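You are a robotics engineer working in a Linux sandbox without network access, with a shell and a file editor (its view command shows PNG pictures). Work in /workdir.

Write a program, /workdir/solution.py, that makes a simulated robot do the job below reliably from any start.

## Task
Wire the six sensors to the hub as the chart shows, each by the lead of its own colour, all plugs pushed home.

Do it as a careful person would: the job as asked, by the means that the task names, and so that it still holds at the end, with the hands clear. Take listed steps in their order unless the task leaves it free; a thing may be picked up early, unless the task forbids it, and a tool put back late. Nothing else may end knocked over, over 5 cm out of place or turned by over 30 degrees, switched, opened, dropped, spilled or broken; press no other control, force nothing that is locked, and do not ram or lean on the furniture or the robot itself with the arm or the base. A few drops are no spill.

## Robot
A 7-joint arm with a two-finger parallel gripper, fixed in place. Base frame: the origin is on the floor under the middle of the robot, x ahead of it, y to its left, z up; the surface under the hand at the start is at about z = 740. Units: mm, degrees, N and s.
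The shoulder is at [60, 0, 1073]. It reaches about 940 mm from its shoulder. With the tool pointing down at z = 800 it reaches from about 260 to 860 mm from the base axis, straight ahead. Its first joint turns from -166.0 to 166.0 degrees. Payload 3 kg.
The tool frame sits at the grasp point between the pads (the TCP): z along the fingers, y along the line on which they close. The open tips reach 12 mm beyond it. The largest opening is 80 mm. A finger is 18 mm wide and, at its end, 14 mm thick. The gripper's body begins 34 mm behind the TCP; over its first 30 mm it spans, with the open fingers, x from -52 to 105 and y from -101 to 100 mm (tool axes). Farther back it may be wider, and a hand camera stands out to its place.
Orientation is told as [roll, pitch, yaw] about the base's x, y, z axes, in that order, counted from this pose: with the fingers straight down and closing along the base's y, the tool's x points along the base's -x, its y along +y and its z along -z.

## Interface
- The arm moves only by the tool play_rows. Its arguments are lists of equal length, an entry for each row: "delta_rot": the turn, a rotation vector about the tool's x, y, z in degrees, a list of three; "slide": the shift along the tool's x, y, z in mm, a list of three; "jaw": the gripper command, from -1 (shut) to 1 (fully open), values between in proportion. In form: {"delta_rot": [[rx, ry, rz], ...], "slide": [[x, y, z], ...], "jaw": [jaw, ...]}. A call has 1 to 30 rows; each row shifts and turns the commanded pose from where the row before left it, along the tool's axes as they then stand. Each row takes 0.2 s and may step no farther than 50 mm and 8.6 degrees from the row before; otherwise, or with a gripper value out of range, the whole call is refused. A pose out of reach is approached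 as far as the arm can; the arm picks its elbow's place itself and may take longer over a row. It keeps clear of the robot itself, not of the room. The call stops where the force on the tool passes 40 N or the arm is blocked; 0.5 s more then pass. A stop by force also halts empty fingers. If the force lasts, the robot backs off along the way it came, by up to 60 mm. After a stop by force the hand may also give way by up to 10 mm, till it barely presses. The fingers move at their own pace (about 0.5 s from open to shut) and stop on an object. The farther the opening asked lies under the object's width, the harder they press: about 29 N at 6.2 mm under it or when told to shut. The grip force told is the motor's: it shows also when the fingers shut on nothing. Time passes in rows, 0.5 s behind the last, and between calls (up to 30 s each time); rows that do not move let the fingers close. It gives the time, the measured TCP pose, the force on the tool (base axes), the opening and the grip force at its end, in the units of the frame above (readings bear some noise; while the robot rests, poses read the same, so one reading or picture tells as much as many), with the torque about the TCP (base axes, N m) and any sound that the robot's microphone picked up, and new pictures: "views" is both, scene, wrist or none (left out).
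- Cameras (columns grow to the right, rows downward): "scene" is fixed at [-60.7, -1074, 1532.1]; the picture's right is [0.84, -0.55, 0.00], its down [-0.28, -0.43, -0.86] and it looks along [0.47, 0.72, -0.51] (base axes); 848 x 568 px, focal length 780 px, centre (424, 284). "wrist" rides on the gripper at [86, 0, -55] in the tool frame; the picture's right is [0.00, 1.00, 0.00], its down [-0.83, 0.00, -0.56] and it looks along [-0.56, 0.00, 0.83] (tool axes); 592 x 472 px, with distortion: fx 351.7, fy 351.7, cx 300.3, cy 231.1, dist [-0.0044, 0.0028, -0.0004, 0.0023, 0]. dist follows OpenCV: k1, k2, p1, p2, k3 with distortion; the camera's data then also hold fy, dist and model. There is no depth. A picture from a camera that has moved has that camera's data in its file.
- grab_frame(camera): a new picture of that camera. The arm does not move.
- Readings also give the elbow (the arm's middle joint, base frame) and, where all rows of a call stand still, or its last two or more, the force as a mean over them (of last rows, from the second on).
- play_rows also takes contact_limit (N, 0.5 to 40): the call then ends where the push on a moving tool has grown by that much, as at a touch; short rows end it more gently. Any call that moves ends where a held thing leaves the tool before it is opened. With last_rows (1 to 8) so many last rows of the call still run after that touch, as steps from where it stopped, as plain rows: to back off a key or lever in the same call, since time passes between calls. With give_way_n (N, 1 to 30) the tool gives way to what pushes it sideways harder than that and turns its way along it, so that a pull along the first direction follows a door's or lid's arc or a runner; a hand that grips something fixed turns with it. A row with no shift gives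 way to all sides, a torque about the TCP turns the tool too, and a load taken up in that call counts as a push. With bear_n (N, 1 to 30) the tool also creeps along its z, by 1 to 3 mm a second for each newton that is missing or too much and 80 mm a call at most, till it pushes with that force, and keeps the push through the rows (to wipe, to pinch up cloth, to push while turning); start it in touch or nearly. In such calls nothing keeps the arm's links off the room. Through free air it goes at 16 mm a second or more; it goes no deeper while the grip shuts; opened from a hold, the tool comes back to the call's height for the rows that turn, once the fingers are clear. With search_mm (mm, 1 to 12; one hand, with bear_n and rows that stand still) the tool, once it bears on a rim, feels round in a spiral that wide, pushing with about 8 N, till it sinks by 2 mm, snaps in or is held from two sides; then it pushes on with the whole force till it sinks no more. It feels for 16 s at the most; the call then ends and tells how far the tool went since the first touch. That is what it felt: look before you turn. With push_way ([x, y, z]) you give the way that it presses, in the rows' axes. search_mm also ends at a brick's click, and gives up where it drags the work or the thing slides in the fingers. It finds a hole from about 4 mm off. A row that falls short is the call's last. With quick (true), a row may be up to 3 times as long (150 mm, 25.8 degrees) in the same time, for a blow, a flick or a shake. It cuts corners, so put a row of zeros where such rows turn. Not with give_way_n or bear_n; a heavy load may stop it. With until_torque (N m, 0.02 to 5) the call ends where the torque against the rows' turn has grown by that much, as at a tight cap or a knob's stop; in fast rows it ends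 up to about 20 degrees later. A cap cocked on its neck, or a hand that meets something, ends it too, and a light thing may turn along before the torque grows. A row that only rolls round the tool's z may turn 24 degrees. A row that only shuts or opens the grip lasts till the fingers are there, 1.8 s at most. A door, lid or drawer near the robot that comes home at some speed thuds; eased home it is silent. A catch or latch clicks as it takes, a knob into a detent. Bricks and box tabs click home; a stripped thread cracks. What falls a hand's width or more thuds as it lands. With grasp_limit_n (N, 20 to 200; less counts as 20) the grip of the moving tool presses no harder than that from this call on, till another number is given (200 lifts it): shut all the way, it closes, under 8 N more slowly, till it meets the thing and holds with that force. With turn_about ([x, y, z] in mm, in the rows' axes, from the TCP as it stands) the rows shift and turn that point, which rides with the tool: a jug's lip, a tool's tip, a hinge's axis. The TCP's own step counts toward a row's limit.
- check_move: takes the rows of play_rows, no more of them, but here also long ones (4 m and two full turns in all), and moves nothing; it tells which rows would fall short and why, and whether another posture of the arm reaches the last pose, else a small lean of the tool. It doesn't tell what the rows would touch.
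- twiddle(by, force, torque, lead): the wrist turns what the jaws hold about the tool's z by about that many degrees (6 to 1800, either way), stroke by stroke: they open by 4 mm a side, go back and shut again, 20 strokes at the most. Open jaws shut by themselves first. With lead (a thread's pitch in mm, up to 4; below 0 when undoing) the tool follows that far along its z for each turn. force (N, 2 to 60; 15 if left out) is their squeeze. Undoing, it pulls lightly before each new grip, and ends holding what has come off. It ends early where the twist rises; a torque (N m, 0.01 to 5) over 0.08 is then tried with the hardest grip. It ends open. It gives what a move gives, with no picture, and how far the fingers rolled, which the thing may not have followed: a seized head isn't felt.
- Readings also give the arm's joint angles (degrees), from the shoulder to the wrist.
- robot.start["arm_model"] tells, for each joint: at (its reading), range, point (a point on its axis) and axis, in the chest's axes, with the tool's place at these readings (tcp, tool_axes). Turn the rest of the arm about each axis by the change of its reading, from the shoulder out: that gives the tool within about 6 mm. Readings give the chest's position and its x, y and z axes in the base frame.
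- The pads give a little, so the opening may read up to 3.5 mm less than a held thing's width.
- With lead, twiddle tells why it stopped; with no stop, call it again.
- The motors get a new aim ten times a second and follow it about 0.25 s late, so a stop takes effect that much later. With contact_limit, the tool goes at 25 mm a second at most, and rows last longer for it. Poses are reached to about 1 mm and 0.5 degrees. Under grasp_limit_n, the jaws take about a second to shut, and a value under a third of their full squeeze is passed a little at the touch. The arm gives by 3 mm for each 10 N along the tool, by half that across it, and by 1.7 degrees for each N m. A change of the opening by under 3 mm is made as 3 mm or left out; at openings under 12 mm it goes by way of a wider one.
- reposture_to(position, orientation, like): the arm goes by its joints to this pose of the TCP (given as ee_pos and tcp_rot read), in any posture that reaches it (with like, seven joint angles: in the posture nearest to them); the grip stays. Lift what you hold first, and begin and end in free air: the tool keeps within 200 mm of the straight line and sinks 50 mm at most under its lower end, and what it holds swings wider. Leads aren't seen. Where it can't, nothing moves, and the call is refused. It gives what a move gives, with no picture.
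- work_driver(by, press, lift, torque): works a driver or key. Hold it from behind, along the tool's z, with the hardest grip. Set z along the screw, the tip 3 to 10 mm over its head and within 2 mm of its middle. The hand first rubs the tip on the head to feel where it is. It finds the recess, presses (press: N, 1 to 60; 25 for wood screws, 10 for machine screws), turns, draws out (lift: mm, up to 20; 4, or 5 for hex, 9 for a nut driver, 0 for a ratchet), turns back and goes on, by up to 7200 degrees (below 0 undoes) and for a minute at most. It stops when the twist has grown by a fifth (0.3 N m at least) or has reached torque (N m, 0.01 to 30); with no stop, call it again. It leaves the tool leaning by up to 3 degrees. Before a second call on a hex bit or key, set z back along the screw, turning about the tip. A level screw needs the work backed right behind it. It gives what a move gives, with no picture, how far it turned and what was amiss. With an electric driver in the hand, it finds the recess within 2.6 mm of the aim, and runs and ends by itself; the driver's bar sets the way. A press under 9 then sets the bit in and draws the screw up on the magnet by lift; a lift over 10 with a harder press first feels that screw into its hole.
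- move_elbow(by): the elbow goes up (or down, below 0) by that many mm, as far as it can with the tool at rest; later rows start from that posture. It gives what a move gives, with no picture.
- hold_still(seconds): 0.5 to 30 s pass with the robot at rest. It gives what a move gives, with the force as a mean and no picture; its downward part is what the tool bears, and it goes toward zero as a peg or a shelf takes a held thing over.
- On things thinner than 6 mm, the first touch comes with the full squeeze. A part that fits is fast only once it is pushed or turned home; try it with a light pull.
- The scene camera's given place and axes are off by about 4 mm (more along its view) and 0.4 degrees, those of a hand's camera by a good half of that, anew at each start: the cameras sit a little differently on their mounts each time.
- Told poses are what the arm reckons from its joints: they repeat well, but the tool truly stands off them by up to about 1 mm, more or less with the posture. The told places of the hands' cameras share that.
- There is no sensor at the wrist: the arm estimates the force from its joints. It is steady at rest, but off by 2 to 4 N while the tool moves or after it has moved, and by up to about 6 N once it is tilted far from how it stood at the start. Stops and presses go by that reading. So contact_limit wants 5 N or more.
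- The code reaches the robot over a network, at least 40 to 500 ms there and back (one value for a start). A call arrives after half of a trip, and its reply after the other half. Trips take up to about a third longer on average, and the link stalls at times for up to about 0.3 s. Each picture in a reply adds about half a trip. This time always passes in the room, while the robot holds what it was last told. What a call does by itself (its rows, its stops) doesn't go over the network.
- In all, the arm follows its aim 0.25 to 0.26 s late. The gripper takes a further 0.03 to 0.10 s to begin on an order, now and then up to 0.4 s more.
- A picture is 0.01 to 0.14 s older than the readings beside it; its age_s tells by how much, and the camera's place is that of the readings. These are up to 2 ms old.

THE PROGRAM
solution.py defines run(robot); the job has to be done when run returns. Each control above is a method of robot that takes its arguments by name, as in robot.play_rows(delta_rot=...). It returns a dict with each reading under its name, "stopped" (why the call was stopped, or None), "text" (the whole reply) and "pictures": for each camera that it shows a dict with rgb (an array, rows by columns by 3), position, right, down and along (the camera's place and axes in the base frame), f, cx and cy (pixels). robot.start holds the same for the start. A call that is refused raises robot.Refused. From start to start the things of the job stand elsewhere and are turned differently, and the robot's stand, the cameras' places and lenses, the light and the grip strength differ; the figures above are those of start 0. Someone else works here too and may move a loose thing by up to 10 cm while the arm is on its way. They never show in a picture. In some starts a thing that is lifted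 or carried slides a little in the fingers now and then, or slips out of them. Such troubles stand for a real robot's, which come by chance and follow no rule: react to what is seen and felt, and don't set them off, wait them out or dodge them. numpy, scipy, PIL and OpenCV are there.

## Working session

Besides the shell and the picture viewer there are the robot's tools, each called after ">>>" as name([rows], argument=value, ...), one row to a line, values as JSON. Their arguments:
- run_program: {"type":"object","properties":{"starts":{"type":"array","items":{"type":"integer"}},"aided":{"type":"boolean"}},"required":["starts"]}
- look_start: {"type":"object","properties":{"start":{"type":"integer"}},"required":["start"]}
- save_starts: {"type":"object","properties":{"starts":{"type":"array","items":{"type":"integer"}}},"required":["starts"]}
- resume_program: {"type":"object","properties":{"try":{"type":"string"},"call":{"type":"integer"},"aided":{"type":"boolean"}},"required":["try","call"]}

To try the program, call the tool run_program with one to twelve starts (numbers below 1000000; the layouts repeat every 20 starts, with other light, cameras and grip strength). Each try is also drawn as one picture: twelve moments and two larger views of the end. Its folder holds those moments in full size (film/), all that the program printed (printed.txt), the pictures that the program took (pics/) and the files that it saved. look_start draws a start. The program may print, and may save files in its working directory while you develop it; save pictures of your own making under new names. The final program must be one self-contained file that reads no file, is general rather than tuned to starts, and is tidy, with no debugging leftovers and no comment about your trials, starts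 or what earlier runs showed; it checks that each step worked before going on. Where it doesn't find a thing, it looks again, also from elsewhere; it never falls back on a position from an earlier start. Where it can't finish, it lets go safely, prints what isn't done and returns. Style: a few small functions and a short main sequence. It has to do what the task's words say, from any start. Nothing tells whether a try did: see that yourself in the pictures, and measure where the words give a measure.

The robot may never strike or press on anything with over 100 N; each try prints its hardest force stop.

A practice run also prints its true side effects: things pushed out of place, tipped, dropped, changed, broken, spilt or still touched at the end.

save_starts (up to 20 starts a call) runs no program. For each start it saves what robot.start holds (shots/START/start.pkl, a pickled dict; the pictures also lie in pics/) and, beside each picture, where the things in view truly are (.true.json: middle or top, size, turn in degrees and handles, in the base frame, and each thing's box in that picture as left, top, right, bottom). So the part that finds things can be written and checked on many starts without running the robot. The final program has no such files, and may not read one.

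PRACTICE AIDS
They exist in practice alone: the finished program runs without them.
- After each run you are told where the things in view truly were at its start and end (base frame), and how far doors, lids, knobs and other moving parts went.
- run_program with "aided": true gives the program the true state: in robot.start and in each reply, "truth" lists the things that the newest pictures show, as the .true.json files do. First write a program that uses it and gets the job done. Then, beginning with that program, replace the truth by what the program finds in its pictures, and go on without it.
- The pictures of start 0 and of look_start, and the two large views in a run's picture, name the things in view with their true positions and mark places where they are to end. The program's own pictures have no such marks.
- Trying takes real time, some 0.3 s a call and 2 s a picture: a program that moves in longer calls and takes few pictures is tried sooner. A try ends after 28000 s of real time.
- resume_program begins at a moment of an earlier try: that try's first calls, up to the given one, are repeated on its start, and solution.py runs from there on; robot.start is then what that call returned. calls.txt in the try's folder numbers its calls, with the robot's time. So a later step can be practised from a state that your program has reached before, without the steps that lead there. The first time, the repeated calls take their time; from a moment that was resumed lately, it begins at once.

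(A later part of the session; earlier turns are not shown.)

```bash
cd /workdir && sed -n 1,480p solution.py
```

```text
"""Wire six sensors to a hub as the chart behind them shows.

Once the rig is found, everything is reckoned in its frame: the origin is on the bench under
the middle of the hub's face, x points into the sockets, y to the left and z up.
A pose is [x, y, z, heading, lean, roll]; a lean above zero tips the hand back from the rig.
"""
from collections import Counter
from functools import cached_property, lru_cache
from itertools import combinations, product
from typing import NamedTuple

import cv2
import numpy as np
from scipy.ndimage import map_coordinates
from scipy.optimize import least_squares, linear_sum_assignment
from scipy.spatial import cKDTree
from scipy.spatial.transform import Rotation

# The rig and the leads (mm). Lengths along a plug count from its middle toward its pin.
SENSOR_Y = {"blue": 335, "green": 255, "red": 175, "yellow": -175, "white": -255, "orange": -335}
PORT_Y = {1: 95, 2: 57, 3: 19, 4: -19, 5: -57, 6: -95}
COLOURS = ("blue", "green", "red", "yellow", "orange", "white")
BENCH_Z, SOCKET_Z = 740.0, 42.0
PLUG_TAIL, BARREL_REAR, BARREL_FRONT, PLUG_SEAT, PLUG_TIP = -26.0, -15.6, 5.5, 16.0, 26.0
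PLUG_RADIUS, CABLE_RADIUS, CABLE_LENGTH = 7.4, 2.4, 400.0

# What a plug looks like: (mm along it, mm to its side, mm toward the eye, weight for its colour being there).
PROBES = np.array([(length, side * aside, near, weight) for side in (-1, 1) for lengths, aside, near, weight in (
    ((-13, -8, -3, 3), 5.7, 0, 1.3), ((-13, 3), 3, 5, 0.8), ((-13, 3), 3, -5, 0.8), ((-19, -23, -28, -32), 0.5, 0, 0.8),
    ((-13, -5, 3), 9.5, 0, -1), ((-25,), 7, -4, -1), ((13, 21), 3, 4, -1.2)) for length in lengths])

# The chart: the width of a number's box in row spacings, and each digit as one pen stroke (x, y, x, y, ...).
BOX_WIDTH = 1.34
DIGIT_STROKES = {
    1: (1, 4, 7, 0, 7, 20, 1, 20, 12, 20),
    2: (1, 4, 3, 1, 6, 0, 10, 1, 11, 5, 10, 9, 3, 15, 1, 20, 12, 20),
    3: (1, 3, 4, 0, 8, 0, 11, 3, 10, 8, 5, 10, 10, 11, 12, 15, 10, 19, 6, 20, 2, 19, 0, 16),
    4: (10, 20, 10, 0, 8, 0, 0, 13, 0, 15, 13, 15),
    5: (11, 0, 2, 0, 1, 10, 6, 7, 10, 9, 12, 13, 10, 18, 6, 20, 2, 19, 1, 17),
    6: (11, 2, 7, 0, 3, 2, 1, 8, 1, 15, 3, 19, 7, 20, 11, 18, 12, 13, 10, 9, 6, 8, 1, 12)}

# For each colour: its hues, its least saturation, and the mix of R, G and B that brings it out.
HUES = {"blue": (212, 245, 0.42), "green": (100, 170, 0.33), "red": (-16, 11, 0.42),
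        "yellow": (34, 64, 0.48), "orange": (11, 34, 0.46)}
CONTRAST = {"blue": (-1, 0, 1), "green": (-1, 1, 0), "red": (1, -1, 0),
            "yellow": (0, 1, -1), "orange": (1, 0, -1)}

# The robot (mm, degrees).
SHOULDER = np.array([60.0, 0.0, 1073.0])
WRIST_BACK, WRIST_OUT, ARM_FOLDED, ARM_SPAN = 207.0, 88.0, 285.0, 706.0
CAMERA_AT = np.array([86.0, 0.0, -55.0])
TOOL_DOWN = np.diag([-1.0, 1.0, -1.0])
HAND_CORNERS = np.array([(x, side * y, z) for side in (-1, 1) for x, y, z in (
    (-9, 30, 12), (9, 30, 12), (-20, 103, -34), (20, 103, -34), (-32, 104, -95), (32, 104, -95),
    (-52, 15, -35), (-52, 15, -85), (97, 15, -47), (112, 15, -68))], float)
CARRY_Z, CLEAR_Z, RELEASE_OPENING, FINGERS_NEAREST = 78.0, 118.0, 23.0, -8.0


class Setback(Exception):
    """A step did not work out."""


# ---------------------------------------------------------------- geometry and motion

def direction(heading, pitch=0.0):
    heading, pitch = np.broadcast_arrays(np.radians(heading), np.radians(pitch))
    return np.stack([np.cos(heading) * np.cos(pitch), np.sin(heading) * np.cos(pitch), np.sin(pitch)], -1)


def heading_of(vector):
    return float(np.degrees(np.arctan2(vector[1], vector[0])))


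def turn(axis, degrees):
    return Rotation.from_euler(axis, degrees, degrees=True).as_matrix()


def wrap(degrees):
    return (degrees + 180) % 360 - 180


def grid(*ranges):
    return np.stack(np.meshgrid(*ranges, indexing="ij"), -1).reshape(-1, len(ranges)).astype(float)


def axes_of(pose):
    return turn("ZXY", [pose[3], pose[5], -pose[4]]) @ TOOL_DOWN


def pose_of(position, axes):
    heading, roll, pitch = Rotation.from_matrix(axes @ TOOL_DOWN).as_euler("ZXY", degrees=True)
    return np.r_[position, heading, -pitch, roll]


def shifted(pose, by):
    return pose + np.r_[by, 0, 0, 0]


def withdrawn(pose, height):
    """The pose drawn back along the fingers until it is at this height."""
    along = axes_of(pose)[:, 2]
    return shifted(pose, along * (height - pose[2]) / along[2])


def hits_rig(pose):
    x, _, z = (pose[:3] + HAND_CORNERS @ axes_of(pose).T).T
    return bool(np.any(x > np.interp(z, [78, 80, 92, 96], [-3, 6, 6, 19])))


class Hand:
    """Moves the tool in the work frame and keeps track of its commanded pose."""

    def __init__(self, robot):
        self.robot, self.reply = robot, robot.start
        self.origin, self.frame, self.mount = np.array([0.0, 0.0, BENCH_Z]), np.eye(3), np.zeros(6)
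        self.opening, self.clicked, self.popped = 80.0, False, False
        self.pose = np.zeros(6)
        self.pose = self.measured()

    @property
    def width(self):
        return self.reply["grip_width"]

    @property
    def force(self):
        return self.reply["contact_force"] @ self.frame

    @property
    def holds_barrel(self):
        return 11.5 < self.width < 14.9

    def measured(self):
        pose = pose_of((self.reply["ee_pos"] - self.origin) @ self.frame,
                       self.frame.T @ turn("xyz", self.reply["tcp_rot"]) @ TOOL_DOWN)
        pose[3] = self.pose[3] + wrap(pose[3] - self.pose[3])
        return pose

    def move_frame(self, origin, heading):
        """Puts the work frame at this place and heading of the present one."""
        self.origin, self.frame = self.origin + self.frame @ origin, self.frame @ turn("z", heading)
        self.pose = np.r_[(self.pose[:3] - origin) @ turn("z", heading), self.pose[3] - heading, self.pose[4:]]

    def from_shoulder(self, pose):
        return pose[:3] - (SHOULDER - self.origin) @ self.frame

    def stretch(self, pose):
        """How far the wrist is from the shoulder at this pose."""
        along = axes_of(pose)[:, 2]
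        wrist = self.from_shoulder(pose) - WRIST_BACK * along
        return np.hypot(np.linalg.norm(np.cross(wrist, along)) - WRIST_OUT, wrist @ along)

    def reaches(self, pose):
        return ARM_FOLDED <= self.stretch(pose) <= ARM_SPAN

    def within_reach(self, pose):
        way = self.from_shoulder(pose) * [1, 1, 0] * (-1 if self.stretch(pose) > ARM_SPAN else 1)
        poses = (shifted(pose, by * way / np.linalg.norm(way)) for by in range(0, 600, 3))
        return next(filter(self.reaches, poses), pose)

    def call(self, control, **arguments):
        """Runs a control. Notes a plug's click, which counts till the grip changes, and any plug's popping out."""
        try:
            self.reply = control(**arguments)
        except self.robot.Refused as refusal:
            raise Setback(f"a move was refused ({refusal})") from refusal
        heard = str(self.reply.get("heard") or "")
        self.clicked |= "snap" in heard
        self.popped |= "pop" in heard

    def move(self, *goals, step=40.0, opening=None, rest=0, views=None, may_stop=False, **options):
        """Goes through the goals at `step` mm a row (one figure, or one for each goal)."""
        self.opening = self.opening if opening is None else opening
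        path = [self.pose]
        for goal, size in zip(goals, np.broadcast_to(step, len(goals))):
            change = goal - path[-1]
            rows = max(np.linalg.norm(change[:3]) / size, np.abs(change[3:]).sum() / 8)
            path += list(np.linspace(path[-1], goal, int(np.ceil(rows - 1e-3)) + 1)[1:])
        path += [path[-1]] * rest
        for first in range(0, len(path) - 1, 30):
            if views and first + 31 >= len(path):
                options["views"] = views
            if not self._play(path[first:first + 31], options):
                if may_stop:
                    return False
                raise Setback(f"the arm {self.reply['stopped'] or 'fell short'}")
        return True

    def _play(self, path, options):
        axes = [axes_of(pose) for pose in path]
        turns = [Rotation.from_matrix(a.T @ b).as_rotvec(degrees=True).tolist() for a, b in zip(axes, axes[1:])]
        slides = [((q - p)[:3] @ a).tolist() for a, p, q in zip(axes, path, path[1:])]
        jaw = [float(self.opening / 40 - 1)] * len(turns)
        self.call(self.robot.play_rows, delta_rot=turns, slide=slides, jaw=jaw, **options)
        error, force = self.measured() - path[-1], np.linalg.norm(self.force)
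        lost = self.reply["stopped"] or np.abs(error).max() > 3 + 0.4 * force
        self.pose = path[-1] + error * (1 if lost else 0.3 if force < 6 else 0)
        return not (self.reply["stopped"] or lost and "out of reach" in self.reply["text"])

    def untwist(self):
        """Takes the arm's plain posture, high over the bench and well back from the rig."""
        pose = self.within_reach(np.array([-250, self.pose[1], 300, 0, 0, 0]))
        self.move(np.r_[self.pose[:2], pose[2], self.pose[3:]], may_stop=True)
        self.move(pose, may_stop=True)
        position = self.origin + self.frame @ pose[:3]
        angles = Rotation.from_matrix(self.frame).as_euler("xyz", degrees=True)
        bearing = heading_of(position - SHOULDER)
        self.call(self.robot.reposture_to, position=position.tolist(), orientation=angles.tolist(),
                  like=[bearing, 0, 0, 125, 0, 55, bearing - angles[2]])
        self.pose = self.measured()

    def set_opening(self, opening):
        self.clicked = False
        if not self.move(opening=opening, rest=2, may_stop=True):
            self.move(shifted(self.pose, [0, 0, 0.7]), rest=3, may_stop=True)

    def look(self, *goals, **options):
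        if not self.move(*goals, rest=2, views="wrist", **options):
            self.move(rest=2, views="wrist")
        return View(self.reply["pictures"]["wrist"], self, self.mount)

    def settle_at(self, goal, step):
        """Goes to the goal and trims away what the arm falls short by."""
        for _ in range(3):
            self.move(goal, step=step, rest=1)
            self.pose[:3] = self.measured()[:3]
            if np.linalg.norm((goal - self.pose)[:3]) < 1.5:
                return

    def look_at(self, spot, back, height, heading=0.0, lean=0.0):
        """A picture from `back` mm before a spot on the bench and `height` mm above it."""
        pose = np.r_[[spot[0], spot[1], height] - back * direction(heading), heading, lean, 0]
        pose = self.within_reach(shifted(pose, -axes_of(pose) @ CAMERA_AT))
        view = self.look(pose, opening=80.0, may_stop=True)
        if np.abs(self.pose - pose).max() > 40 or abs(self.reply["joint angles"][4]) > 110:
            self.untwist()
            view = self.look(pose, may_stop=True)
        return view


# ---------------------------------------------------------------- pictures

def disc(size):
    return cv2.getStructuringElement(cv2.MORPH_ELLIPSE, (int(size) | 1,) * 2)


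def sample(image, pixels):
    return map_coordinates(image, [pixels[..., 1], pixels[..., 0]], order=1, mode="nearest")


class View:
    """A picture with its camera's place in the work frame."""

    def __init__(self, picture, hand, mount=np.zeros(6)):
        self.rgb = np.ascontiguousarray(picture["rgb"])
        self.focus = np.array([picture["f"], picture.get("fy", picture["f"])])
        self.middle = np.array([picture["cx"], picture["cy"]])
        self.distortion = picture.get("dist", np.zeros(5))
        self.told_eye = (picture["position"] - hand.origin) @ hand.frame
        self.told_axes = hand.frame.T @ np.array([picture["right"], picture["down"], picture["along"]]).T
        self.opening = hand.width
        self.remount(mount)

    def remount(self, mount):
        self.eye = self.told_eye + self.told_axes @ mount[:3]
        self.axes = self.told_axes @ Rotation.from_rotvec(mount[3:], degrees=True).as_matrix()

    def project(self, points):
        local = (points - self.eye) @ self.axes
        x, y = np.moveaxis(np.clip(local[..., :2] / np.maximum(local[..., 2:], 1), -2, 2), -1, 0)
        k1, k2, p1, p2, k3 = self.distortion
        r = x * x + y * y
        radial = 1 + r * (k1 + r * (k2 + r * k3)) + 2 * (p1 * y + p2 * x)
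        return np.stack([x * radial + p2 * r, y * radial + p1 * r], -1) * self.focus + self.middle

    def place(self, pixels, height):
        """Roughly where these pixels' rays meet the level of this height."""
        ray = (pixels - self.middle) / self.focus @ self.axes[:, :2].T + self.axes[:, 2]
        return self.eye + ray * (height - self.eye[2]) / np.minimum(ray[..., 2:], -1e-3)

    def scale(self, points):
        """Pixels for each mm at these points."""
        return self.focus[0] / np.maximum((points - self.eye) @ self.axes[:, 2], 1)

    def shows(self, pixels):
        """Whether pixels of a wrist picture are inside it and clear of the fingers."""
        x, y = np.moveaxis((pixels - self.middle) / self.focus, -1, 0)
        inside = np.all((pixels > 1) & (pixels < np.array(self.rgb.shape[1::-1]) - 2), -1)
        return inside & ((y < 0.24) | (np.abs(x) < (self.opening - 12) / 220))

    @cached_property
    def smooth(self):
        return cv2.GaussianBlur(self.rgb.astype(np.float32), (0, 0), 0.7)

    @cached_property
    def masks(self):
        hue, saturation, value = cv2.split(cv2.cvtColor(self.smooth, cv2.COLOR_RGB2HSV))
        masks = {colour: ((hue - low) % 360 < high - low) & (saturation > least) & (value > 40)
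                 for colour, (low, high, least) in HUES.items()}
        ground = cv2.resize(cv2.medianBlur(self.rgb.min(2)[::4, ::4].copy(), 31), value.shape[::-1])
        masks["white"] = (self.smooth.min(2) > np.minimum(1.33 * ground, 240)) & (saturation < 0.2)
        for colour in HUES:
            contrast = self.contrast(colour) * masks[colour]
            masks[colour] = contrast > 0.42 * cv2.dilate(contrast, disc(7))
        return {colour: mask.astype(np.uint8) for colour, mask in masks.items()}

    @cached_property
    def signs(self):
        """For each colour: 1 where it shows, -1 where no lead does, and 0 where it may be hidden."""
        signs = {}
        for colour, y in SENSOR_Y.items():
            covered = cv2.dilate(np.max([self.masks[other] for other in COLOURS if other != colour], 0), disc(3))
            signs[colour] = np.where(self.masks[colour], 1, np.float32(covered) - 1)
            self.blank(signs[colour], grid([0, 50], [y - 27, y + 27], [8, 70]))
        return signs

    def blank(self, image, corners):
        cv2.fillConvexPoly(image, cv2.convexHull(np.int32(self.project(corners).round())), 0)

    def evidence(self, colour, points):
        pixels = self.project(points)
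        return sample(self.signs[colour], pixels) * self.shows(pixels)

    def contrast(self, colour, samples=None):
        """An image that is bright in this colour. White needs sample pixels, to tell it from warmer metal."""
        if colour in CONTRAST:
            return np.maximum(self.smooth @ np.float32(CONTRAST[colour]), 0)
        warmth = self.smooth[..., 0] - self.smooth[..., 2]
        return np.maximum(self.smooth.min(2) - 3 * np.maximum(warmth - np.median(sample(warmth, samples)), 0), 0)


# ---------------------------------------------------------------- the rig and the chart

def sensor_blobs(view):
    """(place along the rig, place on the bench) for each patch that may be a sensor's housing."""
    blobs = []
    for colour in HUES:
        mask = cv2.morphologyEx(view.masks[colour], cv2.MORPH_CLOSE, disc(9))
        _, _, stats, middles = cv2.connectedComponentsWithStats(cv2.morphologyEx(mask, cv2.MORPH_OPEN, disc(9)))
        for area, middle in zip(stats[1:, cv2.CC_STAT_AREA], middles[1:]):
            spot = view.place(middle, SOCKET_Z)
            if 900 < area / view.scale(spot) ** 2 < 9000:
                blobs.append((SENSOR_Y[colour], spot[:2]))
    return blobs


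def row_of_sensors(blobs):
    """The rig's rough origin and heading, if four housings stand in a row at their spacing."""
    best = {}
    for (y1, spot1), (y2, spot2) in combinations(blobs, 2):
        if y1 * y2 < 0 and abs(np.linalg.norm(spot1 - spot2) / abs(y1 - y2) - 1) < 0.1:
            along = (spot1 - spot2) / (y1 - y2)
            row = {y: spot for y, spot in blobs if np.linalg.norm(spot1 + along * (y - y1) - spot) < 25}
            best = max(best, row, key=len)
    if len(best) < 4:
        return None
    along, middle = np.polyfit(list(best), list(best.values()), 1)
    heading = wrap(heading_of(along) - 90)
    return np.r_[middle, 0] - 18 * direction(heading), heading


def find_socket(view, y, slack):
    """The pixel of the empty socket near this place along the rig, or None."""
    steps = np.arange(-13 - slack, 13.1 + slack, 0.25)
    pixels = view.project(grid([0], y + steps, SOCKET_Z + steps)).reshape(len(steps), len(steps), 2)
    radius = np.hypot(*np.mgrid[-52:53, -52:53]) / 4
    target = cv2.GaussianBlur(np.float32((radius > 9.5) | (np.abs(radius - 4.75) < 1.25)), (0, 0), 2.5)
    match = cv2.matchTemplate(sample(view.rgb.max(2).astype(np.float32), pixels), target, cv2.TM_CCOEFF_NORMED)
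    _, score, _, (column, row) = cv2.minMaxLoc(match)
    whole = view.shows(pixels[row + 14:row + 91:38, column + 14:column + 91:38]).all()
    return pixels[row + 52, column + 52] if score > 0.65 and whole else None


def align_frame(hand, views, places, slack):
    """Fits the work frame and the camera's seat to the sockets. Tells how many sockets agree."""
    sights = [(view, y, pixel) for view, y in product(views, places)
              if (pixel := find_socket(view, y, slack)) is not None]
    if len(sights) < 4:
        return 0

    def misfit(x):
        for view in views:
            view.remount(x[4:])
        errors = [view.project(x[:3] + turn("z", x[3]) @ [0, y, SOCKET_Z]) - pixel for view, y, pixel in sights]
        return np.r_[np.ravel(errors), x[2] / 20, x[4:7] / 4, x[7:] / 0.5]

    fit = least_squares(misfit, least_squares(misfit, np.zeros(10), loss="soft_l1").x, loss="cauchy")
    hand.move_frame(fit.x[:3], fit.x[3])
    hand.mount = fit.x[4:]
    errors = np.linalg.norm(fit.fun[:-7].reshape(-1, 2), axis=1)
    return len({y for (_, y, _), error in zip(sights, errors) if error < 3})


def measure_rig(hand):
    """From a rough work frame to an exact one. Tells whether all twelve sockets were found."""
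    if align_frame(hand, [hand.look_at((0, 0), 330, 380, lean=15)], SENSOR_Y.values(), 38) < 5:
        return False
    stands = ((270, 25, 20), (215, -25, -5), (60, 0, 25), (-60, 30, -5), (-215, 10, 25), (-270, -35, 5))
    views = [hand.look_at((0, y), 130 + 1.5 * lean, 185 - 2.2 * lean, heading, lean) for y, heading, lean in stands]
    return align_frame(hand, views, [*SENSOR_Y.values(), *PORT_Y.values()], 14) == 12


def find_rig(hand):
    """Puts the work frame on the rig, looking all round for it if need be."""
    views = [View(picture, hand) for picture in hand.reply["pictures"].values()]
    for bearing in (20, 60, -20, -60, 0, 40, 100, -100, None):
        guess = row_of_sensors([blob for view in views for blob in sensor_blobs(view)])
        if guess:
            hand.move_frame(*guess)
            if measure_rig(hand):
                return
            views = []
        if bearing is not None:
            outward = direction(bearing) @ hand.frame
            spot = (SHOULDER - hand.origin) @ hand.frame + 330 * outward
            views.append(hand.look_at(spot, 0, 460, heading_of(outward), 5))
            views.append(View(hand.robot.grab_frame(camera="scene")["pictures"]["scene"], hand))
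    raise Setback("the rig was not found")


def number_boxes(grey):
    """The outlines of the chart's six dark boxes, which stand evenly in a column; or None."""
    dark = np.uint8(cv2.GaussianBlur(grey, (0, 0), 0.8) < 0.55 * cv2.dilate(cv2.blur(grey, (5, 5)), disc(41)))
    _, gaps, stats, _ = cv2.connectedComponentsWithStats(1 - cv2.morphologyEx(dark, cv2.MORPH_CLOSE, np.ones((1, 13))))
    solid = np.uint8((gaps == 0) | (stats[gaps, cv2.CC_STAT_AREA] < 400))
    outlines, _ = cv2.findContours(cv2.morphologyEx(solid, cv2.MORPH_OPEN, np.ones((11, 5))),
                                   cv2.RETR_LIST, cv2.CHAIN_APPROX_NONE)
    boxes = []
    for outline in outlines:
        middle, sides, _ = cv2.minAreaRect(outline)
        area = cv2.contourArea(outline)
        if 250 < area < 4000 and area > 0.65 * np.prod(sides) and 1.3 < max(sides) / min(sides) < 2.6:
            boxes.append((middle[1], middle[0], cv2.convexHull(outline)))
    for column in combinations(sorted(boxes, key=lambda box: box[:2])[:16], 6):
        steps = np.diff([box[:2] for box in column], axis=0)
        if np.abs(np.diff(steps, axis=0)).max() < 0.15 * steps[:, 0].min():
            return [box[2] for box in column]
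    return None


def glyph(ink):
    """A figure brought to a standard place, size and strength."""
    moments = cv2.moments(ink)
    mass = moments["m00"] + 1e-9
    size = np.sqrt(moments["mu02"] / mass) / 7
    to_ink = [[size, 0, moments["m10"] / mass - 12 * size], [0, size, moments["m01"] / mass - 16 * size]]
    shape = cv2.warpAffine(ink, np.array(to_ink), (25, 33), flags=cv2.INTER_LINEAR | cv2.WARP_INVERSE_MAP)
    shape = cv2.GaussianBlur(shape, (0, 0), 1).ravel() - shape.mean()
    return shape / (np.linalg.norm(shape) + 1e-9)


def drawn_digit(port):
    ink = np.zeros((70, 50), np.float32)
    cv2.polylines(ink, [np.int32(np.reshape(DIGIT_STROKES[port], (-1, 2)) * 2.5 + 10)], False, 1, 9)
    return glyph(cv2.GaussianBlur(ink, (0, 0), 2))


def chart_in(view):
    """The hub port for each colour, if the whole chart can be read in this picture; or None."""
    grey = view.rgb.max(2)
    boxes = number_boxes(grey)
    if boxes is None:
        return None
    shapes = [cv2.moments(box) for box in boxes]
    middles = np.array([(shape["m10"] / shape["m00"], shape["m01"] / shape["m00"]) for shape in shapes])
    figures, colours = [], []
    for shape, middle, down in zip(shapes, middles, -np.gradient(middles, axis=0)):
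        slope = (shape["mu11"] - shape["mu02"] * down[0] / down[1]) / shape["mu20"]
        right = -np.array([1, slope]) * np.sqrt(12 * shape["mu20"] / shape["m00"]) / BOX_WIDTH
        rows, columns = np.mgrid[-30:31, -30:31] / 100
        patch = sample(np.float32(grey), middle + rows[..., None] * down + columns[..., None] * right)
        figures.append(glyph(np.maximum(patch - (0.65 * patch.min() + 0.35 * patch.max()), 0)))
        line = middle + rows[..., None] * down + (columns[..., None] - 1.2) * right
        shares = {colour: sample(view.masks[colour], line).mean() for colour in HUES}
        colours.append(max(shares, key=shares.get) if max(shares.values()) > 0.03 else "white")
    likeness = np.array(figures) @ np.array([drawn_digit(port) for port in PORT_Y]).T
    rows, ports = linear_sum_assignment(likeness, maximize=True)
    if len(set(colours)) < 6 or likeness[rows, ports].min() < 0.7:
        return None
    return {colour: int(port) + 1 for colour, port in zip(colours, ports)}
```

```bash
cd /workdir && sed -n 480,775p solution.py
```

```text
def read_chart(hand):
    for y, back, height in ((-70, 130, 320), (0, 170, 380), (-150, 110, 300), (40, 120, 320), (-220, 150, 360)):
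        if chart := chart_in(hand.look_at((0, y), back, height, lean=26)):
            return chart
    raise Setback("the chart could not be read")


# ---------------------------------------------------------------- plugs and cables

class Plug(NamedTuple):
    colour: str
    middle: np.ndarray
    heading: float
    pitch: float = 0.0
    quality: float = 0.0

    @property
    def axis(self):
        return direction(self.heading, self.pitch)

    @property
    def frame(self):
        return turn("ZY", [self.heading, -self.pitch])

    @property
    def spine(self):
        return self.at(np.arange(-14, 20, 4))

    @property
    def hull(self):
        ring = 8.3 * direction(90, np.arange(0, 360, 30)) @ self.frame.T
        return (self.at([BARREL_REAR - 1, PLUG_SEAT])[:, None] + ring).reshape(-1, 3)

    def at(self, lengths):
        return self.middle + np.multiply.outer(lengths, self.axis)

    def distance(self, points, first=PLUG_TAIL, last=PLUG_SEAT):
        """From the points to a stretch of the plug's axis."""
        return np.linalg.norm(points - self.at(np.clip((points - self.middle) @ self.axis, first, last)), axis=-1)

    def carried(self, start, end):
        """Where the plug gets to as the hand takes it from one pose to another."""
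        rotation = axes_of(end) @ axes_of(start).T
        axis = rotation @ self.axis
        return self._replace(middle=end[:3] + rotation @ (self.middle - start[:3]),
                             heading=heading_of(axis), pitch=np.degrees(np.arcsin(axis[2])))

    def squared(self, pose):
        """The plug as fingers that shut on it at this pose leave it: midway between them and along their pads."""
        point, across = self.at((pose[:3] - self.middle) @ self.axis), direction(pose[3] + 90)
        skew = wrap(2 * (self.heading - pose[3])) / 2
        return self.carried(np.r_[point, skew, 0, 0], np.r_[point + across * ((pose[:3] - point) @ across), 0, 0, 0])

    def nudged(self, by):
        """The plug moved by (ahead, left, up, heading, pitch)."""
        return self._replace(middle=self.middle + self.frame @ by[:3],
                             heading=self.heading + by[3], pitch=self.pitch + by[4])


def seated_plug(colour, y, proud=0.0):
    return Plug(colour, np.array([-PLUG_SEAT - proud, y, SOCKET_Z]), 0.0)


def outline(plug, eye):
    """Points on the edge of the coloured barrel as seen from the eye, and the edge's tangents."""
    axis, sight = plug.axis, eye - plug.at(BARREL_REAR)
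    near = sight - axis * (sight @ axis)
    rim = np.arccos(min(1, PLUG_RADIUS / np.linalg.norm(near)))
    near /= np.linalg.norm(near)
    side = np.cross(axis, near)
    shoulder = np.linspace(rim + 0.2, 2.4, 5)
    angles = np.r_[[rim] * 8, np.radians(np.linspace(6, 66, 6)), shoulder if sight @ axis < 0 else np.pi - shoulder]
    lengths = np.tile(np.r_[np.linspace(-14, 4, 8), [BARREL_FRONT] * 6, [BARREL_REAR] * 5], 2)
    angles = np.r_[angles, -angles][:, None]
    points = plug.at(lengths) + PLUG_RADIUS * (np.cos(angles) * near + np.sin(angles) * side)
    return points, np.where(np.abs(angles) == rim, axis, np.cos(angles) * side - np.sin(angles) * near)


def find_edges(view, image, plug, reach):
    """For each outline point: the nearby pixel where the colour ends, the normal there, and a weight."""
    points, tangents = outline(plug, view.eye)
    pixels = view.project(points)
    normals = (view.project(points + 0.1 * tangents) - pixels)[:, ::-1] * [1, -1]
    outward = np.sum(normals * (pixels - pixels.mean(0)), 1, keepdims=True)
    normals *= np.copysign(1, outward) / (np.linalg.norm(normals, axis=1, keepdims=True) + 1e-9)
    steps = np.linspace(-1, 1, 41)
    tried = pixels + np.multiply.outer(steps * (1 + reach * view.scale(plug.middle)), normals)
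    drop = sample(image, tried - 1.2 * normals) - sample(image, tried + 1.2 * normals)
    best = np.argmax(drop * (1 - 0.5 * steps[:, None] ** 2), 0), np.arange(len(pixels))
    level = np.median(sample(image, (pixels + pixels.mean(0)) / 2))
    return tried[best], normals, np.clip(drop[best] / (0.07 * level + 3) - 0.6, 0, 1)


def fit_plug(views, guess, slack, reaches=(3, 2, 1.2, 0.7)):
    """Fits the barrel's outline to the pictures. `slack` is how far off the guess may be, as in Plug.nudged."""
    images = [view.contrast(guess.colour, view.project(guess.at(np.arange(-13, 4)))) for view in views]
    change = np.zeros(5)

    def gaps(x):
        plug = guess.nudged(x)
        return np.concatenate([np.sum((view.project(outline(plug, view.eye)[0]) - pixels) * normals, 1)
                               for view, (pixels, normals, _) in zip(views, edges)])

    for reach in reaches:
        edges = [find_edges(view, image, guess.nudged(change), reach) for view, image in zip(views, images)]
        weights = np.concatenate([weight for _, _, weight in edges])
        change = least_squares(lambda x: np.r_[np.arcsinh(gaps(x)) * weights, 1.5 * x / slack], change, max_nfev=8).x
    return guess.nudged(change)._replace(quality=np.mean(weights * (np.abs(gaps(change)) < 1.3)))


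def barrel_ends(view, plug, shifts):
    """For a plug seen from behind, and each shift of it: how clearly its barrel's rear and front rims show."""
    def drop(image, length, angles):
        centres, outward = (plug.at(length) + shifts @ plug.frame.T)[:, None], direction(90, angles) @ plug.frame.T
        inside, outside = (sample(image, view.project(centres + (PLUG_RADIUS + off) * outward)) for off in (-0.5, 0.5))
        return np.tanh(inside - outside).mean(1)

    body = np.log(8 + view.contrast(plug.colour, view.project(plug.at([BARREL_REAR]))))
    tint = view.smooth @ np.float32(CONTRAST.get(plug.colour, CONTRAST["blue"])) / (view.smooth.sum(2) + 30)
    body, tint = (2 * body, 30 * tint) if plug.colour == "white" else (body, np.log(np.clip(tint, 0.02, 0.25) + 0.03))
    faint = sum(np.abs(drop(5 * body, BARREL_REAR, arc)) for arc in (np.r_[40:141:6], np.r_[-66:-20:6, 204:250:6]))
    return drop(body, BARREL_REAR, np.r_[-56:33:8, 148:237:8]) + 0.35 * faint, drop(tint, BARREL_FRONT, np.r_[40:141:6])


def votes(view, colour, middles, axes):
    """The probes' votes for plugs with these middles and axes; they sum to 1 for a plug in plain view."""
    middles, axes = middles[..., None, :], axes[..., None, :]
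    sides = np.cross(axes, view.eye - middles)
    sides /= np.linalg.norm(sides, axis=-1, keepdims=True) + 1e-9
    points = middles + PROBES[:, :1] * axes + PROBES[:, 1:2] * sides + PROBES[:, 2:3] * np.cross(sides, axes)
    return view.evidence(colour, points) * PROBES[:, 3] / np.abs(PROBES[:, 3]).sum()


def likeness(views, colour, middles, axes):
    """The views' mean vote. Bare bench where the plug should be counts double."""
    cast = np.array([votes(view, colour, middles, axes) for view in views])
    return (cast + np.minimum(cast, 0) * (PROBES[:, 3] > 0)).sum(-1).mean(0)


def gainsaid(view, plug):
    """Whether the picture shows that the plug is not there."""
    return np.minimum(votes(view, plug.colour, plug.middle, plug.axis), 0).sum() < -0.33


def plug_near(views, colour, core):
    """The likeliest plug whose barrel is about here; from a single view, one that lies flat."""
    solid = len(views) > 1
    ways = grid(np.arange(-180, 180, 6), np.arange(-60, 61, 10) if solid else [0])
    shifts = grid(*[np.arange(-4.5, 5, 1.5)] * 2, np.arange(-4.5, 5, 1.5) if solid else [0])
    axes = direction(*ways.T)
    for _ in range(3):
        buried = np.maximum(-core[2] - np.minimum(31 * axes[:, 2], -21 * axes[:, 2]), 0)
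        way = np.argmax(likeness(views, colour, core + 5 * axes, axes) - np.abs(ways[:, 1]) / 600 - buried / 20)
        scores = likeness(views, colour, core + shifts + 5 * axes[way], axes[way])
        core = core + shifts[np.argmax(scores - np.linalg.norm(shifts, axis=1) / 500)]
    plug = Plug(colour, core + 5 * axes[way], *ways[way])
    return fit_plug(views, plug, [4, 4, 4, 15, 15] if solid else [4, 4, 0.3, 15, 1]) if scores.max() > 0.3 else plug


def blank_out(views, plug):
    """Keeps a known plug from being found again, or its metal from being taken for white."""
    for view, colour in product(views, (plug.colour, "white")):
        view.blank(view.signs[colour], plug.hull)


def find_plugs(views, colour, points):
    """The plugs among these points of one colour."""
    around, plugs, doubtful = 4.5 * direction(np.arange(0, 360, 30)), [], []

    def rating(plug):
        return (2 * likeness(views, colour, plug.middle, plug.axis) + plug.quality) / 3

    def accept(plug):
        plugs.append(plug._replace(heading=wrap(plug.heading), quality=rating(plug)))
        blank_out(views, plug)

    for _ in range(8):
        bulk = np.mean([view.evidence(colour, points[:, None] + around).mean(1) for view in views], 0)
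        points = points[np.argsort(-bulk)[:np.sum(bulk > 0.4)]]
        if not len(points):
            break
        apart = np.linalg.norm(points - points[0], axis=1)
        plug, points = plug_near(views, colour, points[:40][apart[:40] < 12].mean(0)), points[apart > 8]
        (accept if rating(plug) > 0.8 else doubtful.append)(plug)
    for plug in sorted(doubtful, key=rating, reverse=True):
        if rating(plug) > 0.5:
            accept(plug)
    return plugs


def distinct(plugs):
    """The plugs, best seen first, without second sightings."""
    kept = []
    for plug in sorted(plugs, key=lambda plug: -plug.quality):
        if all(other.distance(plug.middle) > 10 for other in kept):
            kept.append(plug)
    return kept


def loose_plugs(views, colour):
    bench = grid(np.arange(-400, -5, 2), np.arange(-560, 561, 2), [PLUG_RADIUS])
    plugs = []
    for view in views:
        near = bench[np.abs(bench[:, 1] - 1.15 * view.eye[1]) < 215]
        plugs += find_plugs([view], colour, near[view.evidence(colour, near) > 0.5])
    return distinct(plugs)


def away_from(line, points, margin):
    """The points that are clear of a line of points. Heights count for less, being less sure."""
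    squash = np.array([1, 1, 0.45])
    return points[cKDTree(line * squash).query(points * squash)[0] > margin]


def lengths_along(line):
    return np.r_[0, np.cumsum(np.linalg.norm(np.diff(line, axis=0), axis=1))]


def trace_cable(plug, points):
    """Follows the cable from the plug's tail through the points of its colour; past a kink or a gap, to the next new ones."""
    path, way = [plug.at(PLUG_TAIL)], -plug.axis
    points = away_from(plug.spine, points, 11)
    while lengths_along(path)[-1] < 165:
        ahead = path[-1] + 5 * way
        near = points[np.linalg.norm((points - ahead) * [1, 1, 0.6], axis=1) < 5]
        if len(near):
            path.append(near.mean(0) - way * ((near.mean(0) - ahead) @ way))
        else:
            points = away_from(path, points, 7)
            gaps = np.linalg.norm(points - ahead, axis=1)
            if np.sum(gaps < 40) < 8:
                break
            path.append(points[np.linalg.norm(points - points[np.argsort(gaps)[4]], axis=1) < 5].mean(0))
        way = way + (path[-1] - path[-2]) / (5 if len(near) else 2)
        way /= np.linalg.norm(way)


class Site(NamedTuple):
    """A plug, its cable's course, and points around it: of the rest of its lead, of all other cable, and of other plugs."""
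    plug: Plug
    cable: np.ndarray
    own_lead: np.ndarray
    other_cables: np.ndarray
    other_plugs: np.ndarray

    @property
    def behind(self):
        """How far along the lead each point of the cable is from the plug's middle."""
        return lengths_along(self.cable) - PLUG_TAIL


def matter_in(views, centre):
    """The points round a spot that two views give each colour, and those of the bench that they leave unseen."""
    span = np.arange(-170, 171, 2.0)
    space = grid(centre[0] + span[centre[0] + span < -4], centre[1] + span, np.arange(CABLE_RADIUS, 66, 2.5))
    for view in views:
        pixels = view.project(space)
        space = space[(sample(np.max(list(view.masks.values()), 0), pixels) > 0) | ~view.shows(pixels)]
    bench = grid(centre[0] + 1.4 * span[::3], centre[1] + 1.4 * span[::3], [2 * CABLE_RADIUS])
    seen = (sum(view.shows(view.project(bench)) for view in views) > 1) & (np.abs(bench - centre).max(1) < span[-1])
    matter = {colour: space[sum(view.evidence(colour, space) for view in views) > 1.9] for colour in COLOURS}
    return matter, bench[~seen & (bench[:, 0] < 0)]


def site_in(views, guess, centre, seated):
    matter, unseen = matter_in(views, centre)
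    for plug in seated:
        blank_out(views, plug)
    plugs = [plug for colour in COLOURS for plug in find_plugs(views, colour, matter[colour])]
    plugs.sort(key=lambda plug: (plug.colour != guess.colour, guess.distance(plug.middle)))
    if not plugs or plugs[0].colour != guess.colour or guess.distance(plugs[0].middle) > 55:
        raise Setback(f"the {guess.colour} plug is not where it was seen")
    for shiny in plugs + seated:
        matter["white"] = matter["white"][shiny.distance(matter["white"], BARREL_FRONT, 20) > 11]
    plug, cable = plugs[0], trace_cable(plugs[0], matter[guess.colour])
    matter[plug.colour] = away_from(plug.at(np.arange(-22, 22, 2)), away_from(cable, matter[plug.colour], 6), 11)
    others = np.reshape([other.spine for other in plugs[1:] + seated], (-1, 3))
    return Site(plug, cable, matter[plug.colour][::4], np.vstack([*matter.values(), unseen]), others)


def inspect(hand, guess, seated, variant):
    """Looks at a plug from three sides."""
    centre = np.minimum(guess.at(-30), [-60, np.inf, 0])
    swing = (0, 20, -20)[variant % 3]
    stands = ((110, 190, swing - 55, 0), (150, 135, swing, 16), (110, 190, swing + 55, 0))
    return site_in([hand.look_at(centre, *stand) for stand in stands], guess, centre, seated)


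# ---------------------------------------------------------------- choosing a grip

class Grip(NamedTuple):
    """The fingers come down at `landing`, slide over to the pose and shut there. `plug` is as if its cable ran straight."""
    cost: float
```

```bash
cd /workdir && sed -n 770,975p solution.py
```

```text
# ---------------------------------------------------------------- choosing a grip

class Grip(NamedTuple):
    """The fingers come down at `landing`, slide over to the pose and shut there. `plug` is as if its cable ran straight."""
    cost: float
    plug: Plug
    pose: np.ndarray
    opening: float
    for_plugging: bool
    landing: np.ndarray = np.zeros(3)

    @property
    def behind(self):
        return np.linalg.norm(self.plug.middle - self.pose[:3])

    @property
    def way_in(self):
        above = withdrawn(self.pose, self.pose[2] + self.landing[2])
        landing = shifted(above, self.landing * [1, 1, 0])
        return [withdrawn(landing, max(CARRY_Z, landing[2] + 25)), landing, above]


def fingertip_drop(lean):
    """How far the fingers' lowest corner lies under the grasp point."""
    return 12 * np.cos(np.radians(lean)) + 9 * abs(np.sin(np.radians(lean)))


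def grip_pose(point, heading, lean, depth=4.0):
    """The pose that has a point `depth` mm past the pads' middle, or as near to that as the bench allows."""
    pose = np.r_[point, heading, lean, 0]
    return withdrawn(pose, max(point[2] + depth * np.cos(np.radians(lean)), fingertip_drop(lean) + 1.4))


def plugging_grips(plug):
    """Grips on the barrel that let the plug be pushed in."""
    for length, skew, lean, opening, aside, depth in product(
            (-4, -7, -1), (0, 10, -10, 20, -20), (19, 24), (28, 22), (0, 3, -3), (4, 7.5)):
        if (opening > 25 or not aside) and (depth < 5 or plug.middle[2] > 9):
            point = plug.at(length) + aside * direction(plug.heading + 90)
            cost = abs(length + 4) / 4 + (skew / 10) ** 2 + (lean - 19) / 4 + (28 - opening + abs(aside) + depth - 4) / 8
            yield Grip(cost, plug, grip_pose(point, plug.heading + skew, lean + plug.pitch, depth),
                       opening + 0.33 * abs(skew), True)


def shifting_grips(site):
    """Grips anywhere on the plug or its cable, which serve to lay the plug elsewhere."""
    holds = [(site.plug, length, 25, abs(length + 4) / 10) for length in (-4, -17, 9)]
    behind = site.behind
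    for index in range(3, len(site.cable) - 1, 2):
        heading = heading_of(site.cable[index - 1] - site.cable[index + 1])
        straight = Plug(site.plug.colour, site.cable[index] + behind[index] * direction(heading), heading)
        if behind[index + 1] - behind[index - 1] < 14:
            holds.append((straight, -behind[index], 16, behind[index] / 20))
    for (plug, length, opening, cost), skew, flip, lean in product(holds, (0, 25, -25, 45, -45), (0, 180), (6, -8, 20)):
        yield Grip(12 + cost + abs(skew) / 12 + flip / 90 + abs(lean) / 14, plug,
                   grip_pose(plug.at(length), wrap(plug.heading + skew + flip), lean), opening + 0.4 * abs(skew), False)


def in_tool(pose, points):
    x, y, z = ((points - pose[:3]) @ axes_of(pose)).T
    return x, np.abs(y), z


def at_fingers(pose, opening, points, radius):
    """Which of these round things lie under or between the fingers."""
    x, y, z = in_tool(pose, points)
    return (np.abs(x) < 9 + radius) & (z < 9 + radius) & (y < opening / 2 + 14 + radius + 0.4 * np.clip(-z - 5, 0, 30))


def under_fingers(pose, opening, points, radius):
    x, y, z = in_tool(pose, points)
    return (np.abs(x) < 11) & (z < 11 + radius) & (np.abs(y - opening / 2 - 7) < 7 + radius)


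def under_hand(pose, points, radius):
    """Which of these round things the gripper's body or its camera would press on."""
    x, y, z = in_tool(pose, points)
    body = (np.abs(x) < 20 + radius) & (y < 102 + radius) & (z < radius - 34)
    return body | ((np.abs(x - 93) < 18 + radius) & (y < 14 + radius) & (z < radius - 47))


def hindrance(hand, site, grip):
    """What stands in the way of a grip, as a cost. Cables may be nudged aside, but hardly where they leave a socket."""
    hover, landing, above = grip.way_in
    if abs(grip.pose[3]) > 125 or any(hits_rig(pose) or not hand.reaches(pose) for pose in (grip.pose, landing, hover)):
        return np.inf
    if (grip.pose[:3] + HAND_CORNERS @ axes_of(grip.pose).T)[HAND_CORNERS[:, 2] < 0, 2].min() < 10:
        return np.inf
    sweep = [*np.linspace(landing, above, 3), grip.pose]
    if any(under_hand(pose, site.other_plugs, PLUG_RADIUS + 1).any() for pose in sweep):
        return np.inf
    on_plug = [at_fingers(pose, grip.opening, site.other_plugs, PLUG_RADIUS).any() for pose in sweep]
    met = [at_fingers(pose, grip.opening, site.other_cables, 1.3) for pose in sweep]
    caught = np.sum(met[0] | (met[3] & ~met[2]))
    own = (site.cable, 3), (site.plug.spine, PLUG_RADIUS)
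    on_own = [any(under_fingers(pose, grip.opening, *part).any() for part in own) for pose in sweep]
    stiffness = np.where((site.other_cables[:, 0] > -72) & (site.other_cables[:, 2] > 28), 200, 1)
    pushed = np.any(met, 0) @ stiffness + np.sum(under_hand(grip.pose, site.other_cables, 0)) / 3
    return (60 * (on_plug[0] or on_plug[3]) + 20 * any(on_plug) + 30 * on_own[0] + 8 * any(on_own)
            + 4 * np.sqrt(caught) + np.sqrt(pushed) / 6)


def best_grip(hand, site, tries):
    """The cheapest grip. Earlier tries vary the choice, so that neither a failure nor a mere shift repeats for ever."""
    landings = [(ahead, 0, 2) for ahead in (0, 8, -8, 16, -16, 26, -26, 38, -38)]
    landings += [(*(reach * direction(way))[:2], 18) for reach in (16, 32, 48) for way in range(0, 360, 45)]
    chance = np.random.default_rng(tries["begun"])
    whims = chance.uniform(0, 2.5 * min(tries["failed"] + tries["shifted"], 3), 20)
    grips = [grip._replace(cost=grip.cost + chance.uniform(5, 6.5) * tries["failed"]) for grip in plugging_grips(site.plug)]
    grips += [grip._replace(cost=grip.cost + whims[int(grip.behind / 20)] + 3 * min(tries["shifted"], 6))
              for grip in shifting_grips(site)]
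    best = Grip(np.inf, None, None, 0, False)
    for grip in sorted(grips, key=lambda grip: grip.cost):
        if grip.cost >= best.cost or hits_rig(grip.pose) or not hand.reaches(grip.pose):
            continue
        cables = np.vstack([site.other_cables, site.cable[np.abs(site.behind - grip.behind) > 50].repeat(12, 0)])
        near = site._replace(other_cables=cables[np.abs(cables - grip.pose[:3]).max(1) < 100])
        for landing in landings:
            cost = grip.cost + np.hypot(*landing[:2]) / 10
            if cost < best.cost:
                option = grip._replace(landing=turn("z", grip.pose[3]) @ landing)
                best = min(best, option._replace(cost=cost + hindrance(hand, near, option)), key=lambda grip: grip.cost)
    if best.pose is None:
        raise Setback(f"the {site.plug.colour} plug cannot be reached")
    return best


# ---------------------------------------------------------------- choosing the order

def cable_between(one, other):
    """About where a lead's cable runs over the bench between its two plugs."""
    t = np.linspace(0, 1, 60)[:, None]
    curves = [(1 - t) ** 3 * one.at(PLUG_TAIL) + 3 * (1 - t) ** 2 * t * one.at(PLUG_TAIL - bulge)
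              + 3 * (1 - t) * t ** 2 * other.at(PLUG_TAIL - bulge) + t ** 3 * other.at(PLUG_TAIL)
              for bulge in range(20, 300, 10)]
    return min(curves, key=lambda curve: abs(np.linalg.norm(np.diff(curve, axis=0), axis=1).sum() - CABLE_LENGTH))


def crowding(plug, points):
    """From 0 to 1: how near the points come, seen from above, to where the fingers take this plug."""
    ahead, aside, _ = np.abs((points - plug.at(-4)) @ turn("z", plug.heading)).T
    gap = np.hypot(np.maximum(ahead - 8, 0), np.maximum(aside - 16, 0)).min(initial=100)
    return np.exp(-(gap / 20) ** 2)


def next_job(hand, jobs, seated):
    """Of the (plug, socket) jobs, the one to begin with so that cables least often come to lie over loose plugs."""
    homes = [seated_plug(plug.colour, y) for plug, y in jobs]
    picks = [grip_pose(plug.at(-4), plug.heading, 19) for plug, _ in jobs]
    pushes = [aim(hand, plug, pick, y) for (plug, y), pick in zip(jobs, picks)]
    leads = {colour: frozenset(i for i, (plug, _) in enumerate(jobs) if plug.colour == colour) for colour in COLOURS}

    @lru_cache(None)
    def bother(job, colour, done):
        plug = jobs[job][0]
        ends = [homes[i] if i in done else jobs[i][0] for i in leads[colour] - {job}]
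        ends += [end for end in seated if end.colour == colour]
        plugged = np.reshape([homes[i].at(np.arange(-14, 20, 8)) for i in done], (-1, 3))
        cost = 4 * under_hand(picks[job], plugged, 12).any() + 30 * under_hand(pushes[job], plugged, 10).any()
        cost += 5 * crowding(plug, np.reshape([end.at([-30, -50]) for end in ends if end.middle[2] > 30], (-1, 3)))
        if colour == plug.colour:
            return cost + sum(max(0, np.linalg.norm(end.middle - homes[job].middle) - 230) / 50 for end in ends)
        if len(ends) < 2:
            return cost
        cable, drawn_back = cable_between(*ends), plug._replace(middle=plug.at(-60))
        return cost + 3 * crowding(plug, cable) + 3 * hits_rig(picks[job]) * crowding(drawn_back, cable)

    @lru_cache(None)
    def cheapest(done):
        return min(((sum(bother(job, colour, done & leads[colour]) for colour in COLOURS)
                     + cheapest(done | {job})[0], job) for job in range(len(jobs)) if job not in done), default=(0, None))

    return jobs[cheapest(frozenset())[1]]


def free_spot(hand, source, behind, least, scene, own_lead=np.empty((0, 3))):
    """Where to lay a plug so that it is easily taken: facing the rig, clear of the rest, its lead slack.

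    It comes from `source`, is to move by `least` mm, and is held `behind` mm along its lead; from far behind it only trails.
    """
    others = np.vstack([own_lead, *(points for colour, points in scene.leads.items() if colour != source.colour)])
    others = others[np.abs(others[:, 1] - hand.pose[1]) < 260]
    anchors = [end.at(PLUG_TAIL) for end in scene.seated if end.colour == source.colour]

    def lying(hold):
        heading = np.clip(heading_of(source.middle - hold), -50, 50) * np.interp(behind, [70, 120], [0, 1])
        return Plug(source.colour, hold + behind * direction(heading), heading)

    def cost(hold):
        spot, drawn = lying(hold), np.linalg.norm(hold - source.middle) - behind
        span = max((np.linalg.norm(hold - anchor) for anchor in anchors), default=0)
        poses = (grip_pose(spot.at(ahead - behind), spot.heading, lean) for ahead, lean in ((25, 12), (-25, 20)))
        return (150 * crowding(spot, others) + 50 * crowding(spot._replace(middle=hold), others)
                + 0.7 * np.linalg.norm(hold[:2] - hand.pose[:2]) + 3 * max(least - drawn, 0)
                + 2 * max(spot.middle[0] + 80, 0) + 12 * max(span - 0.76 * (CABLE_LENGTH - PLUG_TAIL - behind), 0)
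                + 1000 * (abs(hold[1]) > 480 or not all(map(hand.reaches, poses))))

    return lying(min(grid(np.arange(-200 - min(behind, 90), -69, 10), hand.pose[1] + np.arange(-170, 171, 10),
                          [PLUG_RADIUS]), key=cost))


# ---------------------------------------------------------------- handling

def take(hand, plug, grip):
    """Takes hold, lifts, and tells where the plug should then be."""
```

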